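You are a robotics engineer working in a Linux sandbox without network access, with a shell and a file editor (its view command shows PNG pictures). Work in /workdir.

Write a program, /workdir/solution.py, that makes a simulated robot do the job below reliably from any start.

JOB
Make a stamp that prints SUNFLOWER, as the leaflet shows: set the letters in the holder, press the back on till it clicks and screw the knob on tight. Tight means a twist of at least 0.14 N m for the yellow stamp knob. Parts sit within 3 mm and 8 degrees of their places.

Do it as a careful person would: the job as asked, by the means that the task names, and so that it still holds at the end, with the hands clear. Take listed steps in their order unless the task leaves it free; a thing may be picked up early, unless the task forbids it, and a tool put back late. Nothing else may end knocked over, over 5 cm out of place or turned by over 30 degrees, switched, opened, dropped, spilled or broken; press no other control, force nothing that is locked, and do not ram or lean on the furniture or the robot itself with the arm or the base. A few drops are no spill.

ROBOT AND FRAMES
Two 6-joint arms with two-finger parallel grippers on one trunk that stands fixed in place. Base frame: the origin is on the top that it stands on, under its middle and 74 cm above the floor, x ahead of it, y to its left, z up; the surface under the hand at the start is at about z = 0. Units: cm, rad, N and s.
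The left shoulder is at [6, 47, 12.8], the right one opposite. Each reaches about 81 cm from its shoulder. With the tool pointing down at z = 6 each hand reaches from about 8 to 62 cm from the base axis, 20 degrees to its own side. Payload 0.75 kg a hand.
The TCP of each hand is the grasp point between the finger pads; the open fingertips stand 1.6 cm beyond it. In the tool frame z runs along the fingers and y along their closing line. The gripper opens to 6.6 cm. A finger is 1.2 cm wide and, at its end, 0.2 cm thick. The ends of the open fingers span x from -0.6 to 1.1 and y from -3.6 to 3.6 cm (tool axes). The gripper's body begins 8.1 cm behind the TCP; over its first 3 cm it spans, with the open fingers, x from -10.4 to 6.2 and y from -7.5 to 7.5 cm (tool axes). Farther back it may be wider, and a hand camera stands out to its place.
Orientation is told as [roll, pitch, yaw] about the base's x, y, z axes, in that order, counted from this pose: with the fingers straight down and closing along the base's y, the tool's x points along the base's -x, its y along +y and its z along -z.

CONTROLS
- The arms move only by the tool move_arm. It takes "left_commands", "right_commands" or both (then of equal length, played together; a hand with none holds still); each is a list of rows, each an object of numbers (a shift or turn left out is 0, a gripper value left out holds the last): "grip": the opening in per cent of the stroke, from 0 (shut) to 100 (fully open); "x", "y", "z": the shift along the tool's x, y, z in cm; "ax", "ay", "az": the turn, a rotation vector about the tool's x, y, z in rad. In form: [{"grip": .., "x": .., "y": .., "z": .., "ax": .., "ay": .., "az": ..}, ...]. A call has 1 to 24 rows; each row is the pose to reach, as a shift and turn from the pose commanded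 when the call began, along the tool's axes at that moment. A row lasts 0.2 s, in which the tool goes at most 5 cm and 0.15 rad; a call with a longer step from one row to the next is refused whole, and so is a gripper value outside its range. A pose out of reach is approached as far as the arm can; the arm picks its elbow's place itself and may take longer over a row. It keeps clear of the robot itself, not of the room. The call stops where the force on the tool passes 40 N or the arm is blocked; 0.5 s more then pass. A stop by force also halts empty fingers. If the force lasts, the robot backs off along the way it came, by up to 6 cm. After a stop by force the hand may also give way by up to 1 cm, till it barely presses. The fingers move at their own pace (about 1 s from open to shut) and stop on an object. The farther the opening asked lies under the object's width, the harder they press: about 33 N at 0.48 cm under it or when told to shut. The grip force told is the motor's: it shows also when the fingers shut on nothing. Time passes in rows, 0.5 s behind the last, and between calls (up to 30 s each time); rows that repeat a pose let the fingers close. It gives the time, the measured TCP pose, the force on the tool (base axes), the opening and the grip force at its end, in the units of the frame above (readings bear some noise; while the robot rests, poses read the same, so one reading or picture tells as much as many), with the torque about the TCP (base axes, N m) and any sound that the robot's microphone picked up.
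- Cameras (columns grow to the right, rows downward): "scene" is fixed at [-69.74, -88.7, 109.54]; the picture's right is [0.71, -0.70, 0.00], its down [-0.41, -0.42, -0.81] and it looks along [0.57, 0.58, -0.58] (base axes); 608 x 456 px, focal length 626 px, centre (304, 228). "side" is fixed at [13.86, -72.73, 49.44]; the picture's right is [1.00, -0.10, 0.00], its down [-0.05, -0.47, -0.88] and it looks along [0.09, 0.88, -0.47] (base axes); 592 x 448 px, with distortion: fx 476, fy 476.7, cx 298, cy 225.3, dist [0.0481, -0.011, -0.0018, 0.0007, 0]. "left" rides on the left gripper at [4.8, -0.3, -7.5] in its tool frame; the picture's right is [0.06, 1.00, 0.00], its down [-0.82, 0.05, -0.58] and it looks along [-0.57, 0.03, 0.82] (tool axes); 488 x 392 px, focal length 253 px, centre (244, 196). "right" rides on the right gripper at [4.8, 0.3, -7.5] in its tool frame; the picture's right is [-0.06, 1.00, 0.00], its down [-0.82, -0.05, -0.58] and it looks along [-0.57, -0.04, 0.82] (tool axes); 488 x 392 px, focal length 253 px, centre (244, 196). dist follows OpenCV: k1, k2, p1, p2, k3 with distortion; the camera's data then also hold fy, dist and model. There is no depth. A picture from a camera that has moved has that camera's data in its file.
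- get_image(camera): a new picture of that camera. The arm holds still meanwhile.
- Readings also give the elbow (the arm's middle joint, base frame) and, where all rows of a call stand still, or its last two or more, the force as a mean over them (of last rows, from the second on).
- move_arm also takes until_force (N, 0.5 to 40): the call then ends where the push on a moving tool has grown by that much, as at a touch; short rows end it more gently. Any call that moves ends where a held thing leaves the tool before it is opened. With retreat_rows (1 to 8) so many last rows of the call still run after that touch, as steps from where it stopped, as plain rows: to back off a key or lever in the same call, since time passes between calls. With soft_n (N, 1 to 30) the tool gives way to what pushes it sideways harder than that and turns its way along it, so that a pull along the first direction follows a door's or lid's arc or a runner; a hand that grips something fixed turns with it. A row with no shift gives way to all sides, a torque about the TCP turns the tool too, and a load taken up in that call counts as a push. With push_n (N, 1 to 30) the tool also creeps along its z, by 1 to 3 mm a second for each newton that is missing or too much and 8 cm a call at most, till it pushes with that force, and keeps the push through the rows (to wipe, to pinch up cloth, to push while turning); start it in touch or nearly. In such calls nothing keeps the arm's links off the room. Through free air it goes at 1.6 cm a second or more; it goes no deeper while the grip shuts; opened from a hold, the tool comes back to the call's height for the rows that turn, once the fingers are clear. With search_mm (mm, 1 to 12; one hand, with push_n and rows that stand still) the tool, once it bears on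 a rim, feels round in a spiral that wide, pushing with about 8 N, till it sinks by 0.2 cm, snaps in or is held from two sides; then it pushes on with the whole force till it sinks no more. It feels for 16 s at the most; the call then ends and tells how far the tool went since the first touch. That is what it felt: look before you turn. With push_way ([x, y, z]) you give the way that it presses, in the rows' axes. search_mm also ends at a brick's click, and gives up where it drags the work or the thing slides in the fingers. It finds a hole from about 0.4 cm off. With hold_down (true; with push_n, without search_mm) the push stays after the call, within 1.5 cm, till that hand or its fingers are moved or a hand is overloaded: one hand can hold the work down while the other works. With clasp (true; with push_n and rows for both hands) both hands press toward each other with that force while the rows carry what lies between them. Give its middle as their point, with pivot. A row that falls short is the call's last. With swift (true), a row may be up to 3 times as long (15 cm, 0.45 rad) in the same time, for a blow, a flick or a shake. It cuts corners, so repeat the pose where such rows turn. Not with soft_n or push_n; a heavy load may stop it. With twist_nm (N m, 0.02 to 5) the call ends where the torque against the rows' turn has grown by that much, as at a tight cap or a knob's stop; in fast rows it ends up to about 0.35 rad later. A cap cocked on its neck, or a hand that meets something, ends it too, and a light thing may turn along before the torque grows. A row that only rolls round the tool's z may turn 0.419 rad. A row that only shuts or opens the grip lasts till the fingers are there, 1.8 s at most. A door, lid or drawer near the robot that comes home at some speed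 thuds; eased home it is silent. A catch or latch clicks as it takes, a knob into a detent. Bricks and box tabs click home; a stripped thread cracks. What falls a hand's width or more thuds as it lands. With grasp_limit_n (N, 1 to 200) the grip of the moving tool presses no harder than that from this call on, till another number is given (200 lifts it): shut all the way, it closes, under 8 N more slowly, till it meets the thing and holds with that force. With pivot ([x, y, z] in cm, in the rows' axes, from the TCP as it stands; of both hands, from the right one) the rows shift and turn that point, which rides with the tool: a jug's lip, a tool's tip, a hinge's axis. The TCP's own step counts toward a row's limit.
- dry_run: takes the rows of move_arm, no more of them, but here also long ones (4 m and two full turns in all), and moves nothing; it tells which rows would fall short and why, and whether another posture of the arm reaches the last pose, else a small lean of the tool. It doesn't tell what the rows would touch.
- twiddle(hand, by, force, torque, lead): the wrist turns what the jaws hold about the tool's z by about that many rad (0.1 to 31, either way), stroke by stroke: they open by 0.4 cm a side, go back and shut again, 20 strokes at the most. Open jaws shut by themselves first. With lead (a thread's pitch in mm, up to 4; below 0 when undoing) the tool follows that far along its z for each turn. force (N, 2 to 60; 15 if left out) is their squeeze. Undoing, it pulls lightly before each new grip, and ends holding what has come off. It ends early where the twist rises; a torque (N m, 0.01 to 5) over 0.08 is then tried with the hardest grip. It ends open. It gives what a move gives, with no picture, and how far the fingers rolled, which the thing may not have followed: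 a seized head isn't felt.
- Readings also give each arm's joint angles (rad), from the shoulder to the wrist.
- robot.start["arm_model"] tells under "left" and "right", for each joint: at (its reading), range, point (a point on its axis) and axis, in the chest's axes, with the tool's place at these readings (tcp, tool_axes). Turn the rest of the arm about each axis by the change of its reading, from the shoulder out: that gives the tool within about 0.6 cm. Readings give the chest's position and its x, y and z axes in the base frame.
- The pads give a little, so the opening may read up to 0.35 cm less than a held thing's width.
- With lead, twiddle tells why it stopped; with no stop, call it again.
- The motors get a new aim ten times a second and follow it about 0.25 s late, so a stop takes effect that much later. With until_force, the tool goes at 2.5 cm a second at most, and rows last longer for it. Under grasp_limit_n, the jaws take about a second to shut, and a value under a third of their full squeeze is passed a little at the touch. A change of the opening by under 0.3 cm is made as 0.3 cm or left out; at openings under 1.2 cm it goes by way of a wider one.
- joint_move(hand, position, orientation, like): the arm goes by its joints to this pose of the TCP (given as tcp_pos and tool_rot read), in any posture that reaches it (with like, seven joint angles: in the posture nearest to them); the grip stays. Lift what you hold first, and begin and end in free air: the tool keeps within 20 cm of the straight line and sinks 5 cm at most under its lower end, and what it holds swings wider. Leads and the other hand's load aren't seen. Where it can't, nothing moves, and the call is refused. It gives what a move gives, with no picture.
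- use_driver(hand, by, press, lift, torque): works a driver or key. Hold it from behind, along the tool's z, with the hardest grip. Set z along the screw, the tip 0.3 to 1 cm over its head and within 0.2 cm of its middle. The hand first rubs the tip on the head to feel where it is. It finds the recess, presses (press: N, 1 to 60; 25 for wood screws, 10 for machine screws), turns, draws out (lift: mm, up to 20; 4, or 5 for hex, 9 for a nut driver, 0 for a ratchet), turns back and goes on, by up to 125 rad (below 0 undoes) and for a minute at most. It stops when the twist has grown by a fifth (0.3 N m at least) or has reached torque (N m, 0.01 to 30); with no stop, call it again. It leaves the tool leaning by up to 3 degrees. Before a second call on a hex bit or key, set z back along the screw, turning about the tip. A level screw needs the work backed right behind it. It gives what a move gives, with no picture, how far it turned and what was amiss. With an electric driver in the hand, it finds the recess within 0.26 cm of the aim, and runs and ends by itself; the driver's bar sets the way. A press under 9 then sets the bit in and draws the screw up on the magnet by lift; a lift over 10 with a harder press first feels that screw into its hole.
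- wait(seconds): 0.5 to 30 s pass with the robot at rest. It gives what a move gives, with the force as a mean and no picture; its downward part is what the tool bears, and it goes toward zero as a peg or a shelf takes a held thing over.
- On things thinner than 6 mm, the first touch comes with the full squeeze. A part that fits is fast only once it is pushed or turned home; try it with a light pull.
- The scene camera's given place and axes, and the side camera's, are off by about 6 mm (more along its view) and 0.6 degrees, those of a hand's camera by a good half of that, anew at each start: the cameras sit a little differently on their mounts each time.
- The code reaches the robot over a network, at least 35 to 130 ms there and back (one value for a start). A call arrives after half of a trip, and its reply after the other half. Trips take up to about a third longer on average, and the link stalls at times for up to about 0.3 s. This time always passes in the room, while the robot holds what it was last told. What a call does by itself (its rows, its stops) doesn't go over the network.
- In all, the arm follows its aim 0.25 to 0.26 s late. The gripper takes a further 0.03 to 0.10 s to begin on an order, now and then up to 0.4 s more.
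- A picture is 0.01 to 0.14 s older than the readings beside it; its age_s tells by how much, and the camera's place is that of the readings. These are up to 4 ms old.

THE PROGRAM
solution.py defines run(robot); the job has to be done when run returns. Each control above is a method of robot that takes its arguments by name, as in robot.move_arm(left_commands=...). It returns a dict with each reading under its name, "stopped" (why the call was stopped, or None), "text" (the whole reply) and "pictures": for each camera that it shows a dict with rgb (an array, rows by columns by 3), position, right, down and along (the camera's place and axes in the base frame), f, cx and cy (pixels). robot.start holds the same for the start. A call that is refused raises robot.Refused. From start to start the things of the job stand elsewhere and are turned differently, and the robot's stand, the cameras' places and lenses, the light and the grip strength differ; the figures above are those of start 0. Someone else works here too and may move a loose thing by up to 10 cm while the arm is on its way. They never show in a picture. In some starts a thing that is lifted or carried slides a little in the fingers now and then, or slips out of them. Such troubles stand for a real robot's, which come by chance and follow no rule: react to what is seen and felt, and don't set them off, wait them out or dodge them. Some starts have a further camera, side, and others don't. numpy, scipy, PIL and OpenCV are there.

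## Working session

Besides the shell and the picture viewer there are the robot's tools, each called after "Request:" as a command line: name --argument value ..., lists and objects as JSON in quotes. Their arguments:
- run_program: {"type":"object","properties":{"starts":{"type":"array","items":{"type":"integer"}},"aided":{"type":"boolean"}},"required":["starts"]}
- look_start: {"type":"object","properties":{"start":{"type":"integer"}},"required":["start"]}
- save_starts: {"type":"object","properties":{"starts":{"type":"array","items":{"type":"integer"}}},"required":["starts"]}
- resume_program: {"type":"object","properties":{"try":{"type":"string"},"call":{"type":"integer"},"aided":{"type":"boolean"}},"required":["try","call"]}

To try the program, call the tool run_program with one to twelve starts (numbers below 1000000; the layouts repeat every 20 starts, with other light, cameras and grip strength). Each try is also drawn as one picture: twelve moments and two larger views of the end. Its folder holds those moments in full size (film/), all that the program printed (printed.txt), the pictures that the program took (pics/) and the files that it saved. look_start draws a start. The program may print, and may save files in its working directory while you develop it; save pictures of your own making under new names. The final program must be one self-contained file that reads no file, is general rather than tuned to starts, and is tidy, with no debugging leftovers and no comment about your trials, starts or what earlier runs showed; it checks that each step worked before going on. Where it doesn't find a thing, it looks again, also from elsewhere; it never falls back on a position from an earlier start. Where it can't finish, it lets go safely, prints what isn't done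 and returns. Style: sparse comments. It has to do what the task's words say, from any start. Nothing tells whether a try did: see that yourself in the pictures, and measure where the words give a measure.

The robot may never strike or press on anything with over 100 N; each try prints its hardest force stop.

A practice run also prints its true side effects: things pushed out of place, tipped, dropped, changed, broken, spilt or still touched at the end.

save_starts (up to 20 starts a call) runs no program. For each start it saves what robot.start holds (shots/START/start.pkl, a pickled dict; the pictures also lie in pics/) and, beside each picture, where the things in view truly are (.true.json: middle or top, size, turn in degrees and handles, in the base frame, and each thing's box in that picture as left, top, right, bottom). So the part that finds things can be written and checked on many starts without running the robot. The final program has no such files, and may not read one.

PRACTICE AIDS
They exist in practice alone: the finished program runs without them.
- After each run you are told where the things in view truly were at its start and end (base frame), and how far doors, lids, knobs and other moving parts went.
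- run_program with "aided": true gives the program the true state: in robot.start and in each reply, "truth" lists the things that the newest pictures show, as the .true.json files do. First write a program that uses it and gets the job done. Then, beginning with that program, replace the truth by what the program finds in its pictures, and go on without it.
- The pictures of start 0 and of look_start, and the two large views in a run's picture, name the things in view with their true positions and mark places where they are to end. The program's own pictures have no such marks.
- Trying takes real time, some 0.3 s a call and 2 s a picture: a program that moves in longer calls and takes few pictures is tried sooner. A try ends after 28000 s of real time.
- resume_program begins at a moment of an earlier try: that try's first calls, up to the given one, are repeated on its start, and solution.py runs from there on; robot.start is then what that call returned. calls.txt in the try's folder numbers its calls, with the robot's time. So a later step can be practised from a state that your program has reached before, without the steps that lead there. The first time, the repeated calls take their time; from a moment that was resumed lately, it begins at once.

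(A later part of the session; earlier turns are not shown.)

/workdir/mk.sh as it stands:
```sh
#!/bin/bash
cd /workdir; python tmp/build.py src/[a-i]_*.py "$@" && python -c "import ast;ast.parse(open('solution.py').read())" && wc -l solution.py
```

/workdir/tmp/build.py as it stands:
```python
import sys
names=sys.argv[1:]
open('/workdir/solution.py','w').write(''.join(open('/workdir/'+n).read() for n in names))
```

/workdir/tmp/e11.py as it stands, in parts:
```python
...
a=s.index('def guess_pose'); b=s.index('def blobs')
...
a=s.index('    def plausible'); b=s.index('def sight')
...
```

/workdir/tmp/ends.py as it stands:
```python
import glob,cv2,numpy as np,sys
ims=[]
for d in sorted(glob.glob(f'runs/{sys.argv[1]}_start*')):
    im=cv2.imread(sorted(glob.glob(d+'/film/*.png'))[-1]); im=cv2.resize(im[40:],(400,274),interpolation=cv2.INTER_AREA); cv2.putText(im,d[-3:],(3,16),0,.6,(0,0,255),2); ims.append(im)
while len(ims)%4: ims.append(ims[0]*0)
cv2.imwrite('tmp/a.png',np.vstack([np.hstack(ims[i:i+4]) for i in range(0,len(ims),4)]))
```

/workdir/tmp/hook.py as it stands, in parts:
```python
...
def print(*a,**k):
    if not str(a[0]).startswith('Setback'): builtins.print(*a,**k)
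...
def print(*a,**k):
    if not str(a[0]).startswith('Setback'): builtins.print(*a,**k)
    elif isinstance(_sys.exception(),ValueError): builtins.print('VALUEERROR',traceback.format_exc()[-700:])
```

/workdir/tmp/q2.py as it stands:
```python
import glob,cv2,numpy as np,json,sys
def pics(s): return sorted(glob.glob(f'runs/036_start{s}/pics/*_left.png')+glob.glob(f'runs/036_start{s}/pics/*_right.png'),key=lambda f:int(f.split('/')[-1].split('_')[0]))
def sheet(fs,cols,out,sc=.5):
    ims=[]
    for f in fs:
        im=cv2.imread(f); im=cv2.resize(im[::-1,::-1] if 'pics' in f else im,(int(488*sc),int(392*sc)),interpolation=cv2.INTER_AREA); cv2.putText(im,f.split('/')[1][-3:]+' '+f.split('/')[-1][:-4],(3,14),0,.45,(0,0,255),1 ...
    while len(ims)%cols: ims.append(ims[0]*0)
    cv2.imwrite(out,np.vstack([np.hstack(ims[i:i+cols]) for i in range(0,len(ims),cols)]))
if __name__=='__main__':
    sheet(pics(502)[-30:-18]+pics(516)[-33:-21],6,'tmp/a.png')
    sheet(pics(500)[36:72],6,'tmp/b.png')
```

View /workdir/tmp/a.png

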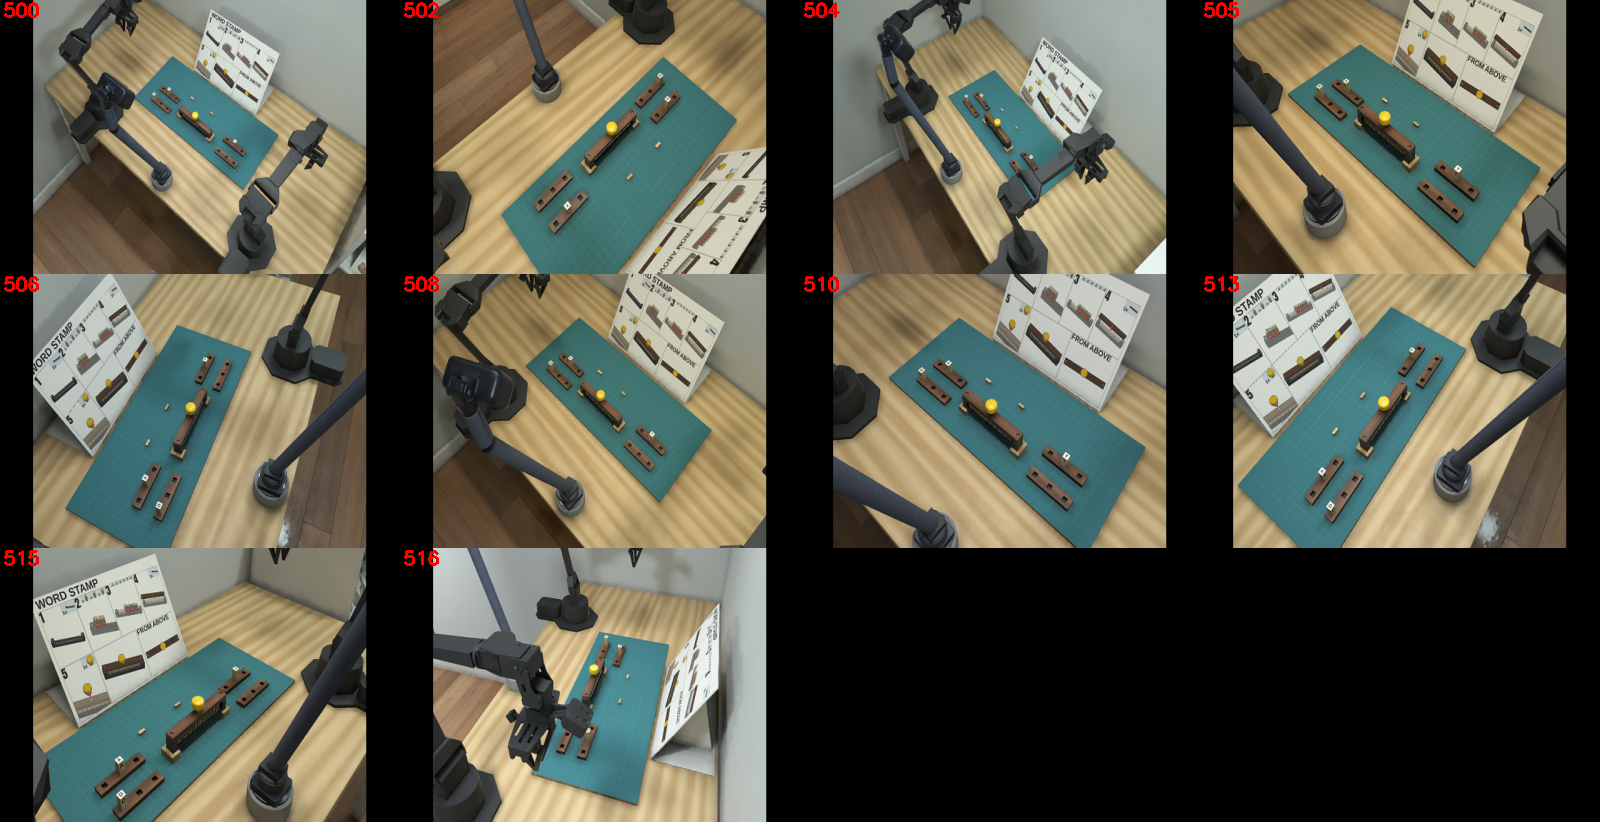

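Request:
run_program --starts '[521,523,527,529,531,532,534,537,538,539]'

```text
start 521: the program ran to its end; ended at 776 s after 446 calls; force stops 0; side effects: none; picture: runs/037_start521/film.png
truly, at the start (base frame, cm): letter o peg middle [43.8, 3.4, 3.1], turned -107.0 degrees; letter f peg middle [38.4, 35.7, 3.1], turned 5.0 degrees; letter s peg middle [44.9, -16.6, 3.1], turned 125.0 degrees; letter w peg middle [37.5, -19.5, 3.1], turned 110.0 degrees; letter e peg middle [29.0, 17.1, 3.1], turned 127.0 degrees; letter r peg middle [21.6, 24.3, 3.1], turned 16.0 degrees; letter n peg middle [23.7, -21.1, 3.1], turned 0.0 degrees; letter l peg middle [28.9, -12.5, 3.1], turned 105.0 degrees; letter u peg middle [22.5, -5.7, 3.1], turned 59.0 degrees; stamp back middle [39.8, 14.8, 2.7], turned 87.0 degrees; yellow stamp knob middle [42.6, -10.1, 2.7], turned -76.0 degrees; letter y peg middle [33.5, -18.5, 3.3], turned -90.0 degrees; letter holder middle [29.0, 3.0, 4.1], turned -90.0 degrees; stamp board middle [36.5, 3.0, 1.4], turned -90.0 degrees; letter a peg middle [33.5, 24.5, 3.3], turned -90.0 degrees; letter d peg middle [26.5, 29.0, 3.3], turned -90.0 degrees
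truly, at the end (base frame, cm): letter o peg middle [29.0, 1.3, 3.4], turned -90.0 degrees; letter f peg middle [29.0, 4.8, 3.4], turned -90.0 degrees; letter s peg middle [29.0, 10.0, 3.4], turned 90.0 degrees; letter w peg middle [29.0, -0.5, 3.4], turned -90.0 degrees; letter e peg middle [29.0, -2.3, 3.4], turned -91.0 degrees; letter r peg middle [29.0, -4.0, 3.4], turned -91.0 degrees; letter n peg middle [29.0, 6.5, 3.4], turned 90.0 degrees; letter l peg middle [29.0, 3.0, 3.4], turned -90.0 degrees; letter u peg middle [29.0, 8.3, 3.4], turned -90.0 degrees; stamp back middle [29.0, 3.0, 6.6], turned 90.0 degrees; yellow stamp knob middle [29.0, 3.0, 8.5], turned 114.0 degrees; letter d peg middle [26.5, 29.0, 3.3], turned -90.0 degrees; letter a peg middle [33.5, 24.5, 3.3], turned -90.0 degrees; letter y peg middle [33.5, -18.5, 3.3], turned -90.0 degrees
Setback while the knob is not tight: it is not where it was seen
Setback while the knob is not tight: it is not where it was seen

start 523: the program ran to its end; ended at 798 s after 445 calls; force stops 0; side effects: none; picture: runs/037_start523/film.png
truly, at the start (base frame, cm): letter o peg middle [34.5, 12.7, 3.1], turned -47.0 degrees; letter f peg middle [32.8, 30.0, 3.1], turned 125.0 degrees; letter s peg middle [37.7, -15.5, 3.1], turned 18.0 degrees; letter w peg middle [31.5, -24.6, 3.1], turned -37.0 degrees; letter e peg middle [16.0, 10.6, 3.1], turned -160.0 degrees; letter r peg middle [16.8, 2.4, 3.1], turned -24.0 degrees; letter n peg middle [17.1, -2.1, 3.1], turned 38.0 degrees; letter l peg middle [25.6, -31.7, 3.1], turned 98.0 degrees; letter u peg middle [12.9, -10.9, 0.8], turned 88.0 degrees; stamp back middle [36.9, 5.0, 2.0], turned -16.0 degrees;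 yellow stamp knob middle [32.0, -11.3, 2.7], turned -180.0 degrees; letter y peg middle [28.5, -23.5, 3.3], turned -90.0 degrees; letter holder middle [24.0, -2.0, 4.1], turned -90.0 degrees; letter a peg middle [28.5, 19.5, 3.3], turned -90.0 degrees; stamp board middle [31.5, -2.0, 1.4], turned -90.0 degrees; letter d peg middle [21.5, 24.0, 3.3], turned -90.0 degrees
truly, at the end (base frame, cm): letter o peg middle [24.0, -3.7, 3.4], turned -90.0 degrees; letter f peg middle [24.0, -0.2, 3.4], turned -91.0 degrees; letter s peg middle [24.1, 5.1, 3.4], turned 90.0 degrees; letter w peg middle [24.0, -5.4, 3.4], turned -90.0 degrees; letter e peg middle [24.0, -7.2, 3.4], turned -90.0 degrees; letter r peg middle [23.9, -8.9, 3.4], turned -90.0 degrees; letter n peg middle [24.0, 1.6, 3.4], turned 90.0 degrees; letter l peg middle [24.0, -1.9, 3.4], turned -90.0 degrees; stamp back middle [24.0, -1.9, 6.6], turned -90.0 degrees; yellow stamp knob middle [24.0, -1.9, 8.5], turned -97.0 degrees; letter y peg middle [28.5, -23.5, 3.3], turned -90.0 degrees; letter d peg middle [21.5, 24.0, 3.3], turned -90.0 degrees; letter a peg middle [28.5, 19.5, 3.3], turned -90.0 degrees
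Setback while the letter U is not set: stopped in row 7 (left hand): the held thing left the tool; the commanded pose is now the measured one

start 527: the program ran to its end; ended at 698 s after 415 calls; force stops 0; side effects: none; picture: runs/037_start527/film.png
truly, at the start (base frame, cm): letter o peg middle [45.1, 0.1, 3.1], turned -47.0 degrees; letter f peg middle [36.3, 36.4, 3.1], turned -106.0 degrees; letter s peg middle [34.1, 14.6, 3.1], turned -143.0 degrees; letter w peg middle [36.1, -28.8, 3.1], turned 115.0 degrees; letter e peg middle [26.0, -9.6, 3.1], turned -23.0 degrees; letter r peg middle [18.6, 2.5, 2.2], turned 179.0 degrees; letter n peg middle [24.0, -3.5, 3.1], turned 135.0 degrees; letter l peg middle [22.7, 0.6, 3.1], turned -87.0 degrees; letter u peg middle [21.7, -14.4, 3.1], turned 60.0 degrees; stamp back middle [43.7, 18.0, 2.0], turned 117.0 degrees; yellow stamp knob middle [45.9, -6.6, 2.7], turned -14.0 degrees; letter holder middle [29.0, 3.0, 4.1], turned -90.0 degrees; letter y peg middle [33.5, -18.5, 3.3], turned -90.0 degrees; stamp board middle [36.5, 3.0, 1.4], turned -90.0 degrees; letter a peg middle [33.5, 24.5, 3.3], turned -90.0 degrees; letter d peg middle [26.5, 29.0, 3.3], turned -90.0 degrees
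truly, at the end (base frame, cm): letter o peg middle [29.0, 1.3, 3.4], turned -90.0 degrees; letter f peg middle [29.0, 4.8, 3.4], turned -90.0 degrees; letter s peg middle [29.0, 10.0, 3.4], turned 90.0 degrees; letter w peg middle [29.0, -0.5, 3.4], turned -90.0 degrees; letter e peg middle [29.0, -2.2, 3.4], turned -90.0 degrees; letter r peg middle [29.0, -4.0, 3.4], turned -90.0 degrees; letter n peg middle [29.0, 6.5, 3.4], turned 90.0 degrees; letter l peg middle [29.0, 3.0, 3.4], turned -90.0 degrees; letter u peg middle [29.0, 8.3, 3.4], turned -90.0 degrees; stamp back middle [29.0, 3.0, 6.6], turned 90.0 degrees; yellow stamp knob middle [29.0, 3.0, 8.5], turned 106.0 degrees; letter d peg middle [26.5, 29.0, 3.3], turned -90.0 degrees; letter a peg middle [33.5, 24.5, 3.3], turned -90.0 degrees; letter y peg middle [33.5, -18.5, 3.3], turned -90.0 degrees

start 529: the program ran to its end; ended at 683 s after 415 calls; force stops 0; side effects: none; picture: runs/037_start529/film.png
truly, at the start (base frame, cm): letter o peg middle [31.7, 19.5, 3.1], turned 94.0 degrees; letter f peg middle [31.9, 30.3, 3.1], turned 82.0 degrees; letter s peg middle [34.0, -21.1, 3.1], turned -115.0 degrees; letter w peg middle [28.6, -31.4, 3.1], turned 165.0 degrees; letter e peg middle [11.7, -15.3, 2.2], turned 2.0 degrees; letter r peg middle [12.6, -3.0, 2.2], turned 81.0 degrees; letter n peg middle [19.3, -3.6, 3.1], turned -177.0 degrees; letter l peg middle [25.4, -27.7, 3.1], turned 148.0 degrees; letter u peg middle [17.7, 4.5, 3.1], turned -9.0 degrees; stamp back middle [37.8, -0.5, 2.0], turned 149.0 degrees; yellow stamp knob middle [35.5, -9.8, 2.7], turned -98.0 degrees; letter a peg middle [28.5, 19.5, 3.3], turned -90.0 degrees; letter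 holder middle [24.0, -2.0, 4.1], turned -90.0 degrees; stamp board middle [31.5, -2.0, 1.4], turned -90.0 degrees; letter y peg middle [28.5, -23.5, 3.3], turned -90.0 degrees; stamp leaflet middle [58.3, -2.0, 13.3], turned -90.0 degrees
truly, at the end (base frame, cm): letter o peg middle [24.0, -3.7, 3.4], turned 90.0 degrees; letter f peg middle [24.0, -0.2, 3.4], turned -90.0 degrees; letter s peg middle [24.0, 5.0, 3.4], turned -90.0 degrees; letter w peg middle [24.0, -5.5, 3.4], turned -90.0 degrees; letter e peg middle [24.0, -7.3, 3.4], turned -90.0 degrees; letter r peg middle [24.0, -9.0, 3.4], turned -90.0 degrees; letter n peg middle [24.0, 1.5, 3.4], turned 90.0 degrees; letter l peg middle [24.0, -2.0, 3.4], turned -90.0 degrees; letter u peg middle [24.0, 3.3, 3.4], turned -90.0 degrees; stamp back middle [24.0, -2.0, 6.6], turned -90.0 degrees; yellow stamp knob middle [24.0, -2.0, 8.5], turned 82.0 degrees; letter y peg middle [28.5, -23.5, 3.3], turned -90.0 degrees; letter d peg middle [21.5, 24.0, 3.3], turned -90.0 degrees; letter a peg middle [28.5, 19.5, 3.3], turned -90.0 degrees

start 531: the program ran to its end; ended at 713 s after 396 calls; force stops 0; side effects: none; picture: runs/037_start531/film.png
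truly, at the start (base frame, cm): letter o peg middle [47.0, 17.8, 3.1], turned -163.0 degrees; letter f peg middle [34.4, 37.0, 3.1], turned -172.0 degrees; letter s peg middle [37.6, 0.5, 3.1], turned -174.0 degrees; letter w peg middle [37.4, -29.8, 3.1], turned 112.0 degrees; letter e peg middle [30.7, 15.7, 3.1], turned -41.0 degrees; letter r peg middle [22.9, 25.7, 3.1], turned 47.0 degrees; letter n peg middle [19.2, -0.6, 2.2], turned -47.0 degrees; letter l peg middle [21.0, 9.6, 3.1], turned -166.0 degrees; letter u peg middle [28.9, -13.8, 3.1], turned -24.0 degrees; stamp back middle [37.5, 15.6, 2.0], turned 92.0 degrees; yellow stamp knob middle [45.6, 4.5, 2.7], turned 157.0 degrees; letter a peg middle [33.5, 24.5, 3.3], turned -90.0 degrees; letter y peg middle [33.5, -18.5, 3.3], turned -90.0 degrees; letter d peg middle [26.5, 29.0, 3.3], turned -90.0 degrees; letter holder middle [29.0, 3.0, 4.1], turned -90.0 degrees; stamp board middle [36.5, 3.0, 1.4], turned -90.0 degrees
truly, at the end (base frame, cm): letter o peg middle [29.0, 1.3, 3.4], turned 90.0 degrees; letter f peg middle [29.0, 4.8, 3.4], turned -90.0 degrees; letter s peg middle [29.0, 10.1, 3.4], turned 90.0 degrees; letter w peg middle [29.0, -0.5, 3.4], turned -90.0 degrees; letter e peg middle [29.0, -2.2, 3.4], turned -90.0 degrees; letter r peg middle [29.0, -4.0, 3.4], turned -90.0 degrees; letter n peg middle [29.0, 6.6, 3.4], turned -90.0 degrees; letter l peg middle [29.0, 3.1, 3.4], turned -90.0 degrees; letter u peg middle [29.0, 8.3, 3.4], turned -90.0 degrees; stamp back middle [29.0, 3.0, 6.6], turned 90.0 degrees; yellow stamp knob middle [29.0, 3.0, 8.5], turned -40.0 degrees; letter d peg middle [26.5, 29.0, 3.3], turned -90.0 degrees; letter a peg middle [33.5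, 24.5, 3.3], turned -90.0 degrees; letter y peg middle [33.5, -18.5, 3.3], turned -90.0 degrees
Setback while the knob is not tight: it is not where it was seen

start 532: the program ran to its end; ended at 678 s after 391 calls; force stops 0; side effects: none; picture: runs/037_start532/film.png
truly, at the start (base frame, cm): letter o peg middle [45.5, 13.9, 3.1], turned 107.0 degrees; letter f peg middle [37.8, 38.0, 3.1], turned -137.0 degrees; letter s peg middle [46.8, -17.2, 3.1], turned 78.0 degrees; letter w peg middle [36.2, -28.2, 3.1], turned -117.0 degrees; letter e peg middle [25.2, -2.2, 3.1], turned -180.0 degrees; letter r peg middle [22.5, 5.7, 3.1], turned -158.0 degrees; letter n peg middle [24.3, 16.6, 3.1], turned 10.0 degrees; letter l peg middle [19.1, -1.8, 2.2], turned 15.0 degrees; letter u peg middle [29.4, -15.8, 3.1], turned 34.0 degrees; stamp back middle [39.5, 7.0, 2.8], turned -90.0 degrees; yellow stamp knob middle [43.3, -9.1, 2.7], turned 67.0 degrees; letter y peg middle [33.5, -18.5, 3.3], turned -90.0 degrees; letter holder middle [29.0, 3.0, 4.1], turned -90.0 degrees; letter a peg middle [33.5, 24.5, 3.3], turned -90.0 degrees; stamp board middle [36.5, 3.0, 1.4], turned -90.0 degrees; letter d peg middle [26.5, 29.0, 3.3], turned -90.0 degrees
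truly, at the end (base frame, cm): letter o peg middle [29.0, 1.2, 3.4], turned 90.0 degrees; letter f peg middle [29.0, 4.7, 3.4], turned -90.0 degrees; letter s peg middle [29.1, 10.0, 3.4], turned 90.0 degrees; letter w peg middle [29.0, -0.5, 3.4], turned -90.0 degrees; letter e peg middle [29.0, -2.3, 3.4], turned -90.0 degrees; letter r peg middle [29.0, -4.0, 3.4], turned -90.0 degrees; letter n peg middle [29.0, 6.5, 3.4], turned -91.0 degrees; letter l peg middle [29.0, 3.0, 3.4], turned -91.0 degrees; letter u peg middle [29.0, 8.3, 3.4], turned -91.0 degrees; stamp back middle [29.0, 3.0, 6.6], turned -90.0 degrees; yellow stamp knob middle [29.0, 3.0, 8.5], turned -172.0 degrees; letter d peg middle [26.5, 29.0, 3.3], turned -90.0 degrees; letter a peg middle [33.5, 24.5, 3.3], turned -90.0 degrees; letter y peg middle [33.5, -18.5, 3.3], turned -90.0 degrees

start 534: the program ran to its end; ended at 1263 s after 640 calls; force stops 0; side effects: none; picture: runs/037_start534/film.png
truly, at the start (base frame, cm): letter o peg middle [38.1, -3.5, 3.1], turned 6.0 degrees; letter f peg middle [34.4, 32.2, 3.1], turned 135.0 degrees; letter s peg middle [44.7, -3.0, 3.1], turned -11.0 degrees; letter w peg middle [36.6, -28.4, 3.1], turned 82.0 degrees; letter e peg middle [26.2, 16.0, 3.1], turned -170.0 degrees; letter r peg middle [23.1, -3.1, 3.1], turned -115.0 degrees; letter n peg middle [17.1, 9.6, 0.8], turned -128.0 degrees; letter l peg middle [18.2, -3.6, 2.2], turned -163.0 degrees; letter u peg middle [14.7, 4.1, 0.8], turned -124.0 degrees; stamp back middle [43.4, 9.8, 2.0], turned 40.0 degrees; yellow stamp knob middle [36.0, -14.1, 2.7], turned -137.0 degrees; letter y peg middle [33.5, -18.5, 3.3], turned -90.0 degrees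; letter holder middle [29.0, 3.0, 4.1], turned -90.0 degrees; letter a peg middle [33.5, 24.5, 3.3], turned -90.0 degrees; stamp board middle [36.5, 3.0, 1.4], turned -90.0 degrees; letter d peg middle [26.5, 29.0, 3.3], turned -90.0 degrees
truly, at the end (base frame, cm): letter o peg middle [29.0, 1.2, 3.4], turned 90.0 degrees; letter f peg middle [29.0, 4.7, 3.4], turned -90.0 degrees; letter s peg middle [29.0, 10.0, 3.4], turned 90.0 degrees; letter w peg middle [29.0, -0.5, 3.4], turned -90.0 degrees; letter e peg middle [29.0, -2.3, 3.4], turned -90.0 degrees; letter r peg middle [29.0, -4.0, 3.4], turned -90.0 degrees; letter n peg middle [29.0, 6.5, 3.4], turned -90.0 degrees; letter l peg middle [29.0, 3.0, 3.4], turned -90.0 degrees; letter u peg middle [29.0, 8.3, 3.4], turned -90.0 degrees; stamp back middle [29.0, 3.0, 6.6], turned 90.0 degrees; yellow stamp knob middle [29.0, 3.0, 8.5], turned -134.0 degrees; letter d peg middle [26.5, 29.0, 3.3], turned -90.0 degrees; letter a peg middle [33.5, 24.5, 3.3], turned -90.0 degrees; letter y peg middle [33.5, -18.5, 3.3], turned -90.0 degrees
Setback while the letter U is not set: it was not found
Setback while the letter U is not set: it was not found
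Setback while the back is not on: stopped in row 7 (left hand): the held thing left the tool; the commanded pose is now the measured one

start 537: the program ran to its end; ended at 757 s after 418 calls; force stops 0; side effects: none; picture: runs/037_start537/film.png
truly, at the start (base frame, cm): letter o peg middle [44.0, 30.2, 3.1], turned 60.0 degrees; letter f peg middle [36.4, 35.9, 3.1], turned -16.0 degrees; letter s peg middle [48.7, 17.1, 3.1], turned -81.0 degrees; letter w peg middle [36.6, -17.9, 3.1], turned -147.0 degrees; letter e peg middle [25.2, 15.7, 3.1], turned -164.0 degrees; letter r peg middle [22.6, 36.5, 3.1], turned -19.0 degrees; letter n peg middle [17.5, 10.6, 2.2], turned -83.0 degrees; letter l peg middle [27.5, 0.2, 2.4], turned -90.0 degrees; letter u peg middle [18.6, 6.7, 2.2], turned 49.0 degrees; stamp back middle [39.5, 17.0, 2.8], turned -90.0 degrees; yellow stamp knob middle [34.4, 7.8, 2.7], turned -76.0 degrees; letter a peg middle [33.5, 34.5, 3.3], turned -90.0 degrees; letter d peg middle [26.5, 39.0, 3.3], turned -90.0 degrees; letter holder middle [29.0, 13.0, 4.1], turned -90.0 degrees; stamp board middle [36.5, 13.0, 1.4], turned -90.0 degrees; letter y peg middle [33.5, -8.5, 3.3], turned -90.0 degrees
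truly, at the end (base frame, cm): letter o peg middle [29.0, 11.3, 3.4], turned -89.0 degrees; letter f peg middle [29.0, 14.8, 3.4], turned -90.0 degrees; letter s peg middle [29.0, 20.1, 3.4], turned -90.0 degrees; letter w peg middle [29.0, 9.5, 3.4], turned -90.0 degrees; letter e peg middle [29.0, 7.8, 3.4], turned -91.0 degrees; letter r peg middle [29.0, 6.0, 3.4], turned -90.0 degrees; letter n peg middle [29.0, 16.5, 3.4], turned -91.0 degrees; letter l peg middle [29.0, 13.0, 3.4], turned -91.0 degrees; letter u peg middle [29.0, 18.3, 3.4], turned -90.0 degrees; stamp back middle [29.0, 13.0, 6.6], turned -90.0 degrees; yellow stamp knob middle [29.0, 13.0, 8.5], turned 58.0 degrees; letter d peg middle [26.5, 39.0, 3.3], turned -90.0 degrees; letter a peg middle [33.5, 34.5, 3.3], turned -90.0 degrees; letter holder middle [29.0, 13.0, 4.1], turned -90.0 degrees; stamp board middle [36.5, 13.0, 1.4], turned -90.0 degrees

start 538: the program ran to its end; ended at 785 s after 420 calls; force stops 0; side effects: none; picture: runs/037_start538/film.png
truly, at the start (base frame, cm): letter o peg middle [35.3, 12.4, 3.1], turned 4.0 degrees; letter f peg middle [35.8, 37.0, 3.1], turned -84.0 degrees; letter s peg middle [33.7, -1.3, 3.1], turned 116.0 degrees; letter w peg middle [37.5, -20.6, 3.1], turned -8.0 degrees; letter e peg middle [27.1, 16.2, 3.1], turned 21.0 degrees; letter r peg middle [23.5, 21.3, 3.1], turned -4.0 degrees; letter n peg middle [20.7, -15.6, 3.1], turned 116.0 degrees; letter l peg middle [16.7, -14.8, 2.2], turned -154.0 degrees; letter u peg middle [24.2, 1.4, 3.1], turned -123.0 degrees; stamp back middle [45.8, 20.4, 2.0], turned 87.0 degrees; yellow stamp knob middle [41.9, -1.9, 2.7], turned -42.0 degrees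; letter y peg middle [33.5, -18.5, 3.3], turned -90.0 degrees; letter holder middle [29.0, 3.0, 4.1], turned -90.0 degrees; letter a peg middle [33.5, 24.5, 3.3], turned -90.0 degrees; stamp board middle [36.5, 3.0, 1.4], turned -90.0 degrees; letter d peg middle [26.5, 29.0, 3.3], turned -90.0 degrees
truly, at the end (base frame, cm): letter o peg middle [29.0, 1.3, 3.4], turned -90.0 degrees; letter f peg middle [29.0, 4.8, 3.4], turned -91.0 degrees; letter s peg middle [29.0, 10.1, 3.4], turned 90.0 degrees; letter w peg middle [29.0, -0.4, 3.4], turned -90.0 degrees; letter e peg middle [29.0, -2.2, 3.4], turned -90.0 degrees; letter r peg middle [29.0, -4.0, 3.4], turned -91.0 degrees; letter n peg middle [29.0, 6.6, 3.4], turned 90.0 degrees; letter l peg middle [29.0, 3.1, 3.4], turned -90.0 degrees; letter u peg middle [29.0, 8.3, 3.4], turned -90.0 degrees; stamp back middle [29.0, 3.0, 6.6], turned 90.0 degrees; yellow stamp knob middle [29.0, 3.0, 8.5], turned 110.0 degrees; letter d peg middle [26.5, 29.0, 3.3], turned -90.0 degrees; letter a peg middle [33.5, 24.5, 3.3], turned -90.0 degrees; letter y peg middle [33.5, -18.5, 3.3], turned -90.0 degrees

start 539: the program ran to its end; ended at 808 s after 438 calls; force stops 0; side effects: none; picture: runs/037_start539/film.png
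truly, at the start (base frame, cm): letter o peg middle [36.5, -2.5, 3.1], turned 53.0 degrees; letter f peg middle [38.5, 41.3, 3.1], turned -121.0 degrees; letter s peg middle [33.4, 21.3, 3.1], turned -8.0 degrees; letter w peg middle [33.3, -21.6, 3.1], turned -60.0 degrees; letter e peg middle [23.1, 25.0, 3.1], turned -136.0 degrees; letter r peg middle [22.7, 19.1, 3.1], turned -156.0 degrees; letter n peg middle [16.7, -7.5, 2.2], turned 81.0 degrees; letter l peg middle [21.9, -5.6, 3.1], turned -90.0 degrees; letter u peg middle [27.9, -18.6, 3.1], turned 80.0 degrees; stamp back middle [43.6, 15.1, 2.0], turned -95.0 degrees; yellow stamp knob middle [44.9, -2.0, 2.7], turned -163.0 degrees; letter y peg middle [33.5, -8.5, 3.3], turned -90.0 degrees; letter holder middle [29.0, 13.0, 4.1], turned -90.0 degrees; stamp board middle [36.5, 13.0, 1.4], turned -90.0 degrees; letter a peg middle [33.5, 34.5, 3.3], turned -90.0 degrees; letter d peg middle [26.5, 39.0, 3.3], turned -90.0 degrees
truly, at the end (base frame, cm): letter o peg middle [29.0, 11.2, 3.4], turned 90.0 degrees; letter f peg middle [29.0, 14.7, 3.4], turned -90.0 degrees; letter s peg middle [29.0, 20.0, 3.4], turned -90.0 degrees; letter w peg middle [29.0, 9.5, 3.4], turned -90.0 degrees; letter e peg middle [29.0, 7.7, 3.4], turned -90.0 degrees; letter r peg middle [29.0, 6.0, 3.4], turned -90.0 degrees; letter n peg middle [29.0, 16.5, 3.4], turned -90.0 degrees; letter l peg middle [29.0, 13.0, 3.4], turned -90.0 degrees; letter u peg middle [29.0, 18.3, 3.4], turned -90.0 degrees; stamp back middle [29.0, 13.0, 6.6], turned -90.0 degrees; yellow stamp knob middle [29.0, 13.0, 8.5], turned -13.0 degrees; letter d peg middle [26.5, 39.0, 3.3], turned -90.0 degrees; letter a peg middle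 [33.5, 34.5, 3.3], turned -90.0 degrees; letter holder middle [29.0, 13.0, 4.1], turned -90.0 degrees; stamp board middle [36.5, 13.0, 1.4], turned -90.0 degrees
```

```bash
cd /workdir; python tmp/ends.py 037; cp tmp/a.png tmp/b.png; sed -i "s/runs\/036_start{s}/runs\/03[67]_start{s}/g" tmp/q2.py; cat > tmp/q3.py <<'EOF'
from q2 import *
P=pics(534); print(len(P))
sheet(P[2:50],8,'tmp/a.png',.42)
EOF
python tmp/q3.py
```

```text
179
```

View /workdir/tmp/b.png

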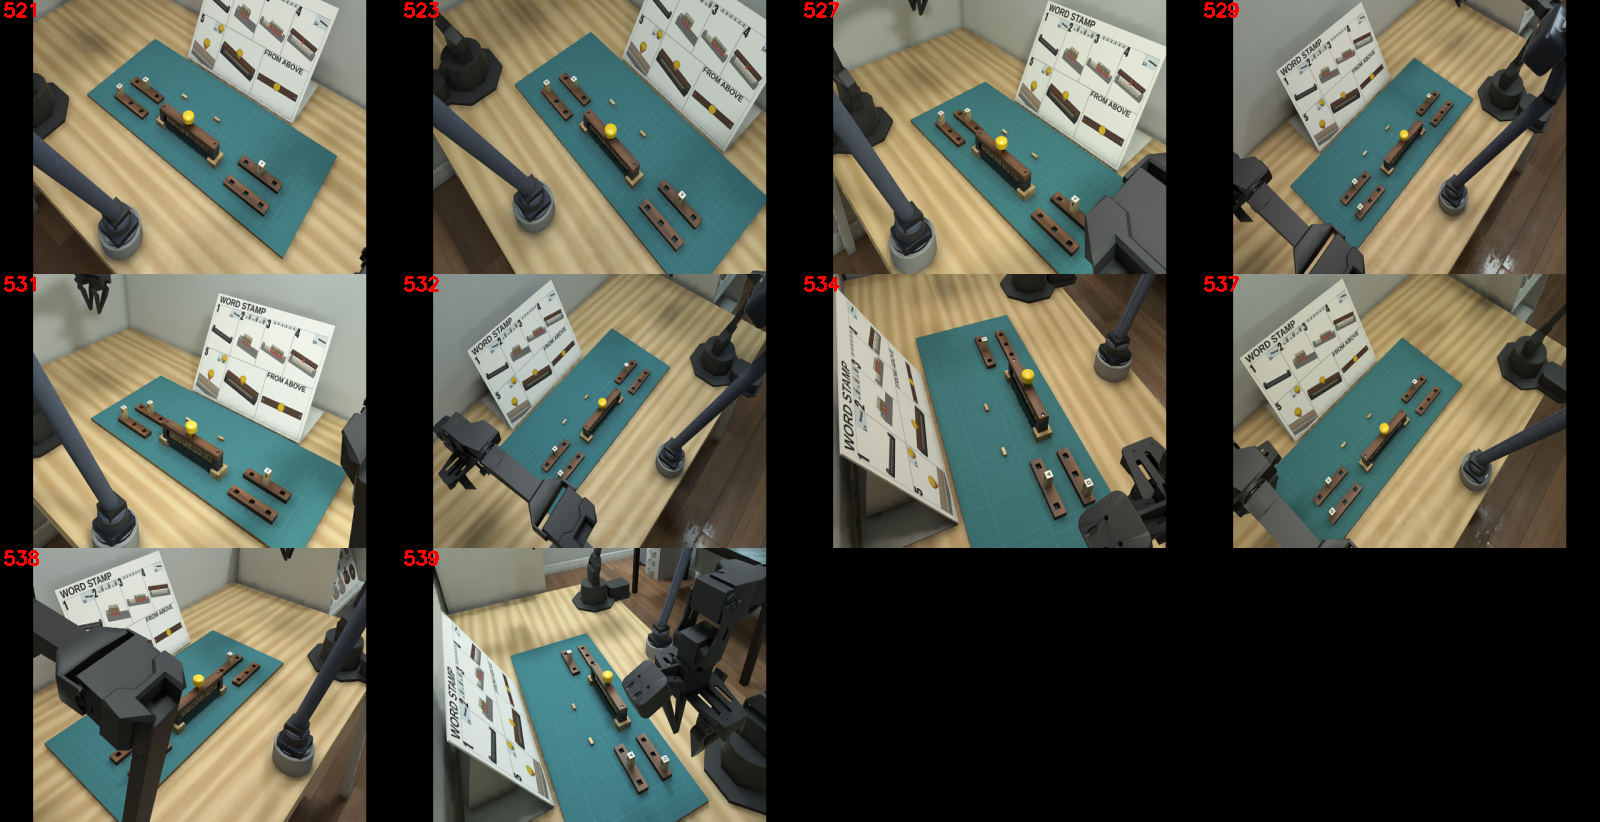

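View /workdir/tmp/a.png

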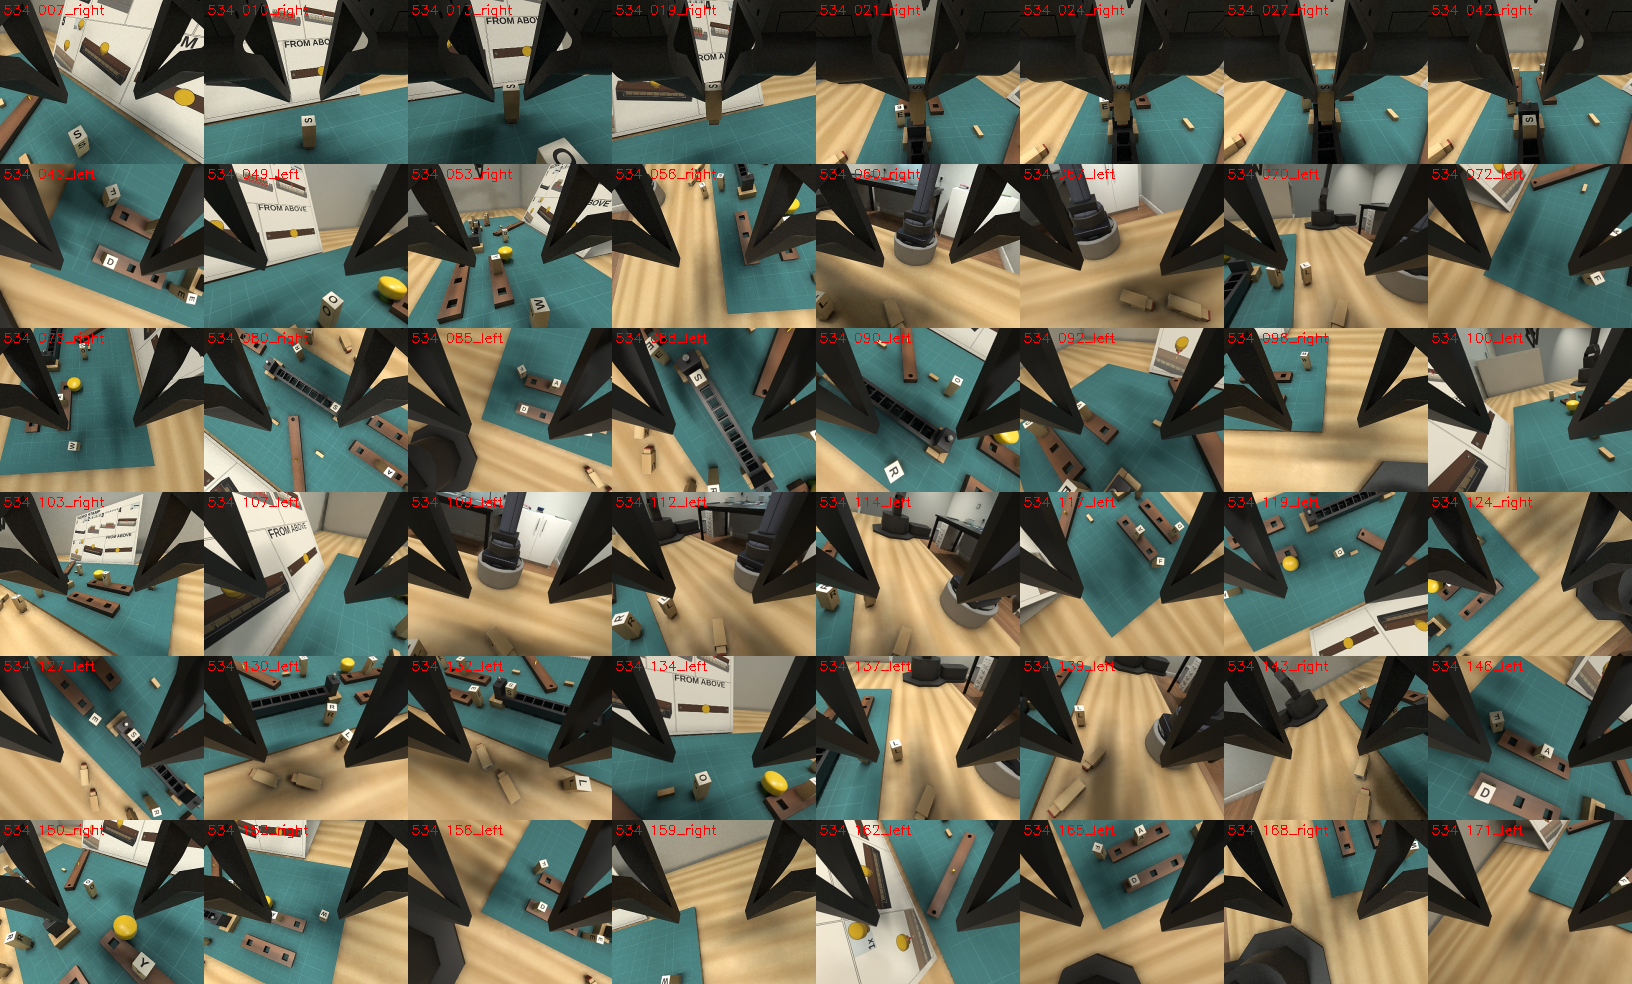

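```bash
cd /workdir; cp solution.py old/sol_good_037.py; cat > tmp/q3.py <<'EOF'
from q2 import *
P=pics(534); print(len(P))
sheet(P[50:98],8,'tmp/a.png',.42)
EOF
python tmp/q3.py; echo 'CUT[0]=520' > tmp/cut.py; ./mk.sh tmp/hook.py tmp/cut.py
```

```text
179
2227 solution.py
```

View /workdir/tmp/a.png

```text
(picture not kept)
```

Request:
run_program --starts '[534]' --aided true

```text
start 534: the program ran to its end; ended at 544 s after 302 calls; force stops 0; side effects: none; picture: runs/038_start534/film.png
truly, at the start (base frame, cm): letter o peg middle [38.1, -3.5, 3.1], turned 6.0 degrees; letter f peg middle [34.4, 32.2, 3.1], turned 135.0 degrees; letter s peg middle [44.7, -3.0, 3.1], turned -11.0 degrees; letter w peg middle [36.6, -28.4, 3.1], turned 82.0 degrees; letter e peg middle [26.2, 16.0, 3.1], turned -170.0 degrees; letter r peg middle [23.1, -3.1, 3.1], turned -115.0 degrees; letter n peg middle [17.1, 9.6, 0.8], turned -128.0 degrees; letter l peg middle [18.2, -3.6, 2.2], turned -163.0 degrees; letter u peg middle [14.7, 4.1, 0.8], turned -124.0 degrees; stamp back middle [43.4, 9.8, 2.0], turned 40.0 degrees; yellow stamp knob middle [36.0, -14.1, 2.7], turned -137.0 degrees; letter y peg middle [33.5, -18.5, 3.3], turned -90.0 degrees; letter holder middle [29.0, 3.0, 4.1], turned -90.0 degrees; letter a peg middle [33.5, 24.5, 3.3], turned -90.0 degrees; stamp board middle [36.5, 3.0, 1.4], turned -90.0 degrees; letter d peg middle [26.5, 29.0, 3.3], turned -90.0 degrees
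truly, at the end (base frame, cm): letter o peg middle [29.0, 1.3, 3.4], turned 90.0 degrees; letter f peg middle [29.0, 4.7, 3.4], turned -90.0 degrees; letter s peg middle [29.0, 10.0, 3.4], turned 90.0 degrees; letter w peg middle [24.1, 2.9, 3.1], turned -84.0 degrees; letter e peg middle [26.2, 16.0, 3.1], turned -170.0 degrees; letter r peg middle [23.1, -3.1, 3.1], turned -115.0 degrees; letter n peg middle [29.0, 6.5, 3.4], turned -90.0 degrees; letter l peg middle [29.0, 3.0, 3.4], turned -90.0 degrees; letter u peg middle [29.0, 8.3, 3.4], turned -90.0 degrees; stamp back middle [43.4, 9.8, 2.0], turned 40.0 degrees; yellow stamp knob middle [36.0, -14.1, 2.7], turned -137.0 degrees; letter d peg middle [26.5, 29.0, 3.3], turned -90.0 degrees; letter a peg middle [33.5, 24.5, 3.3], turned -90.0 degrees; letter y peg middle [33.5, -18.5, 3.3], turned -90.0 degrees
CUT
t544 real790 cpu147 looks89 ['106:it is not where it was seen']
```

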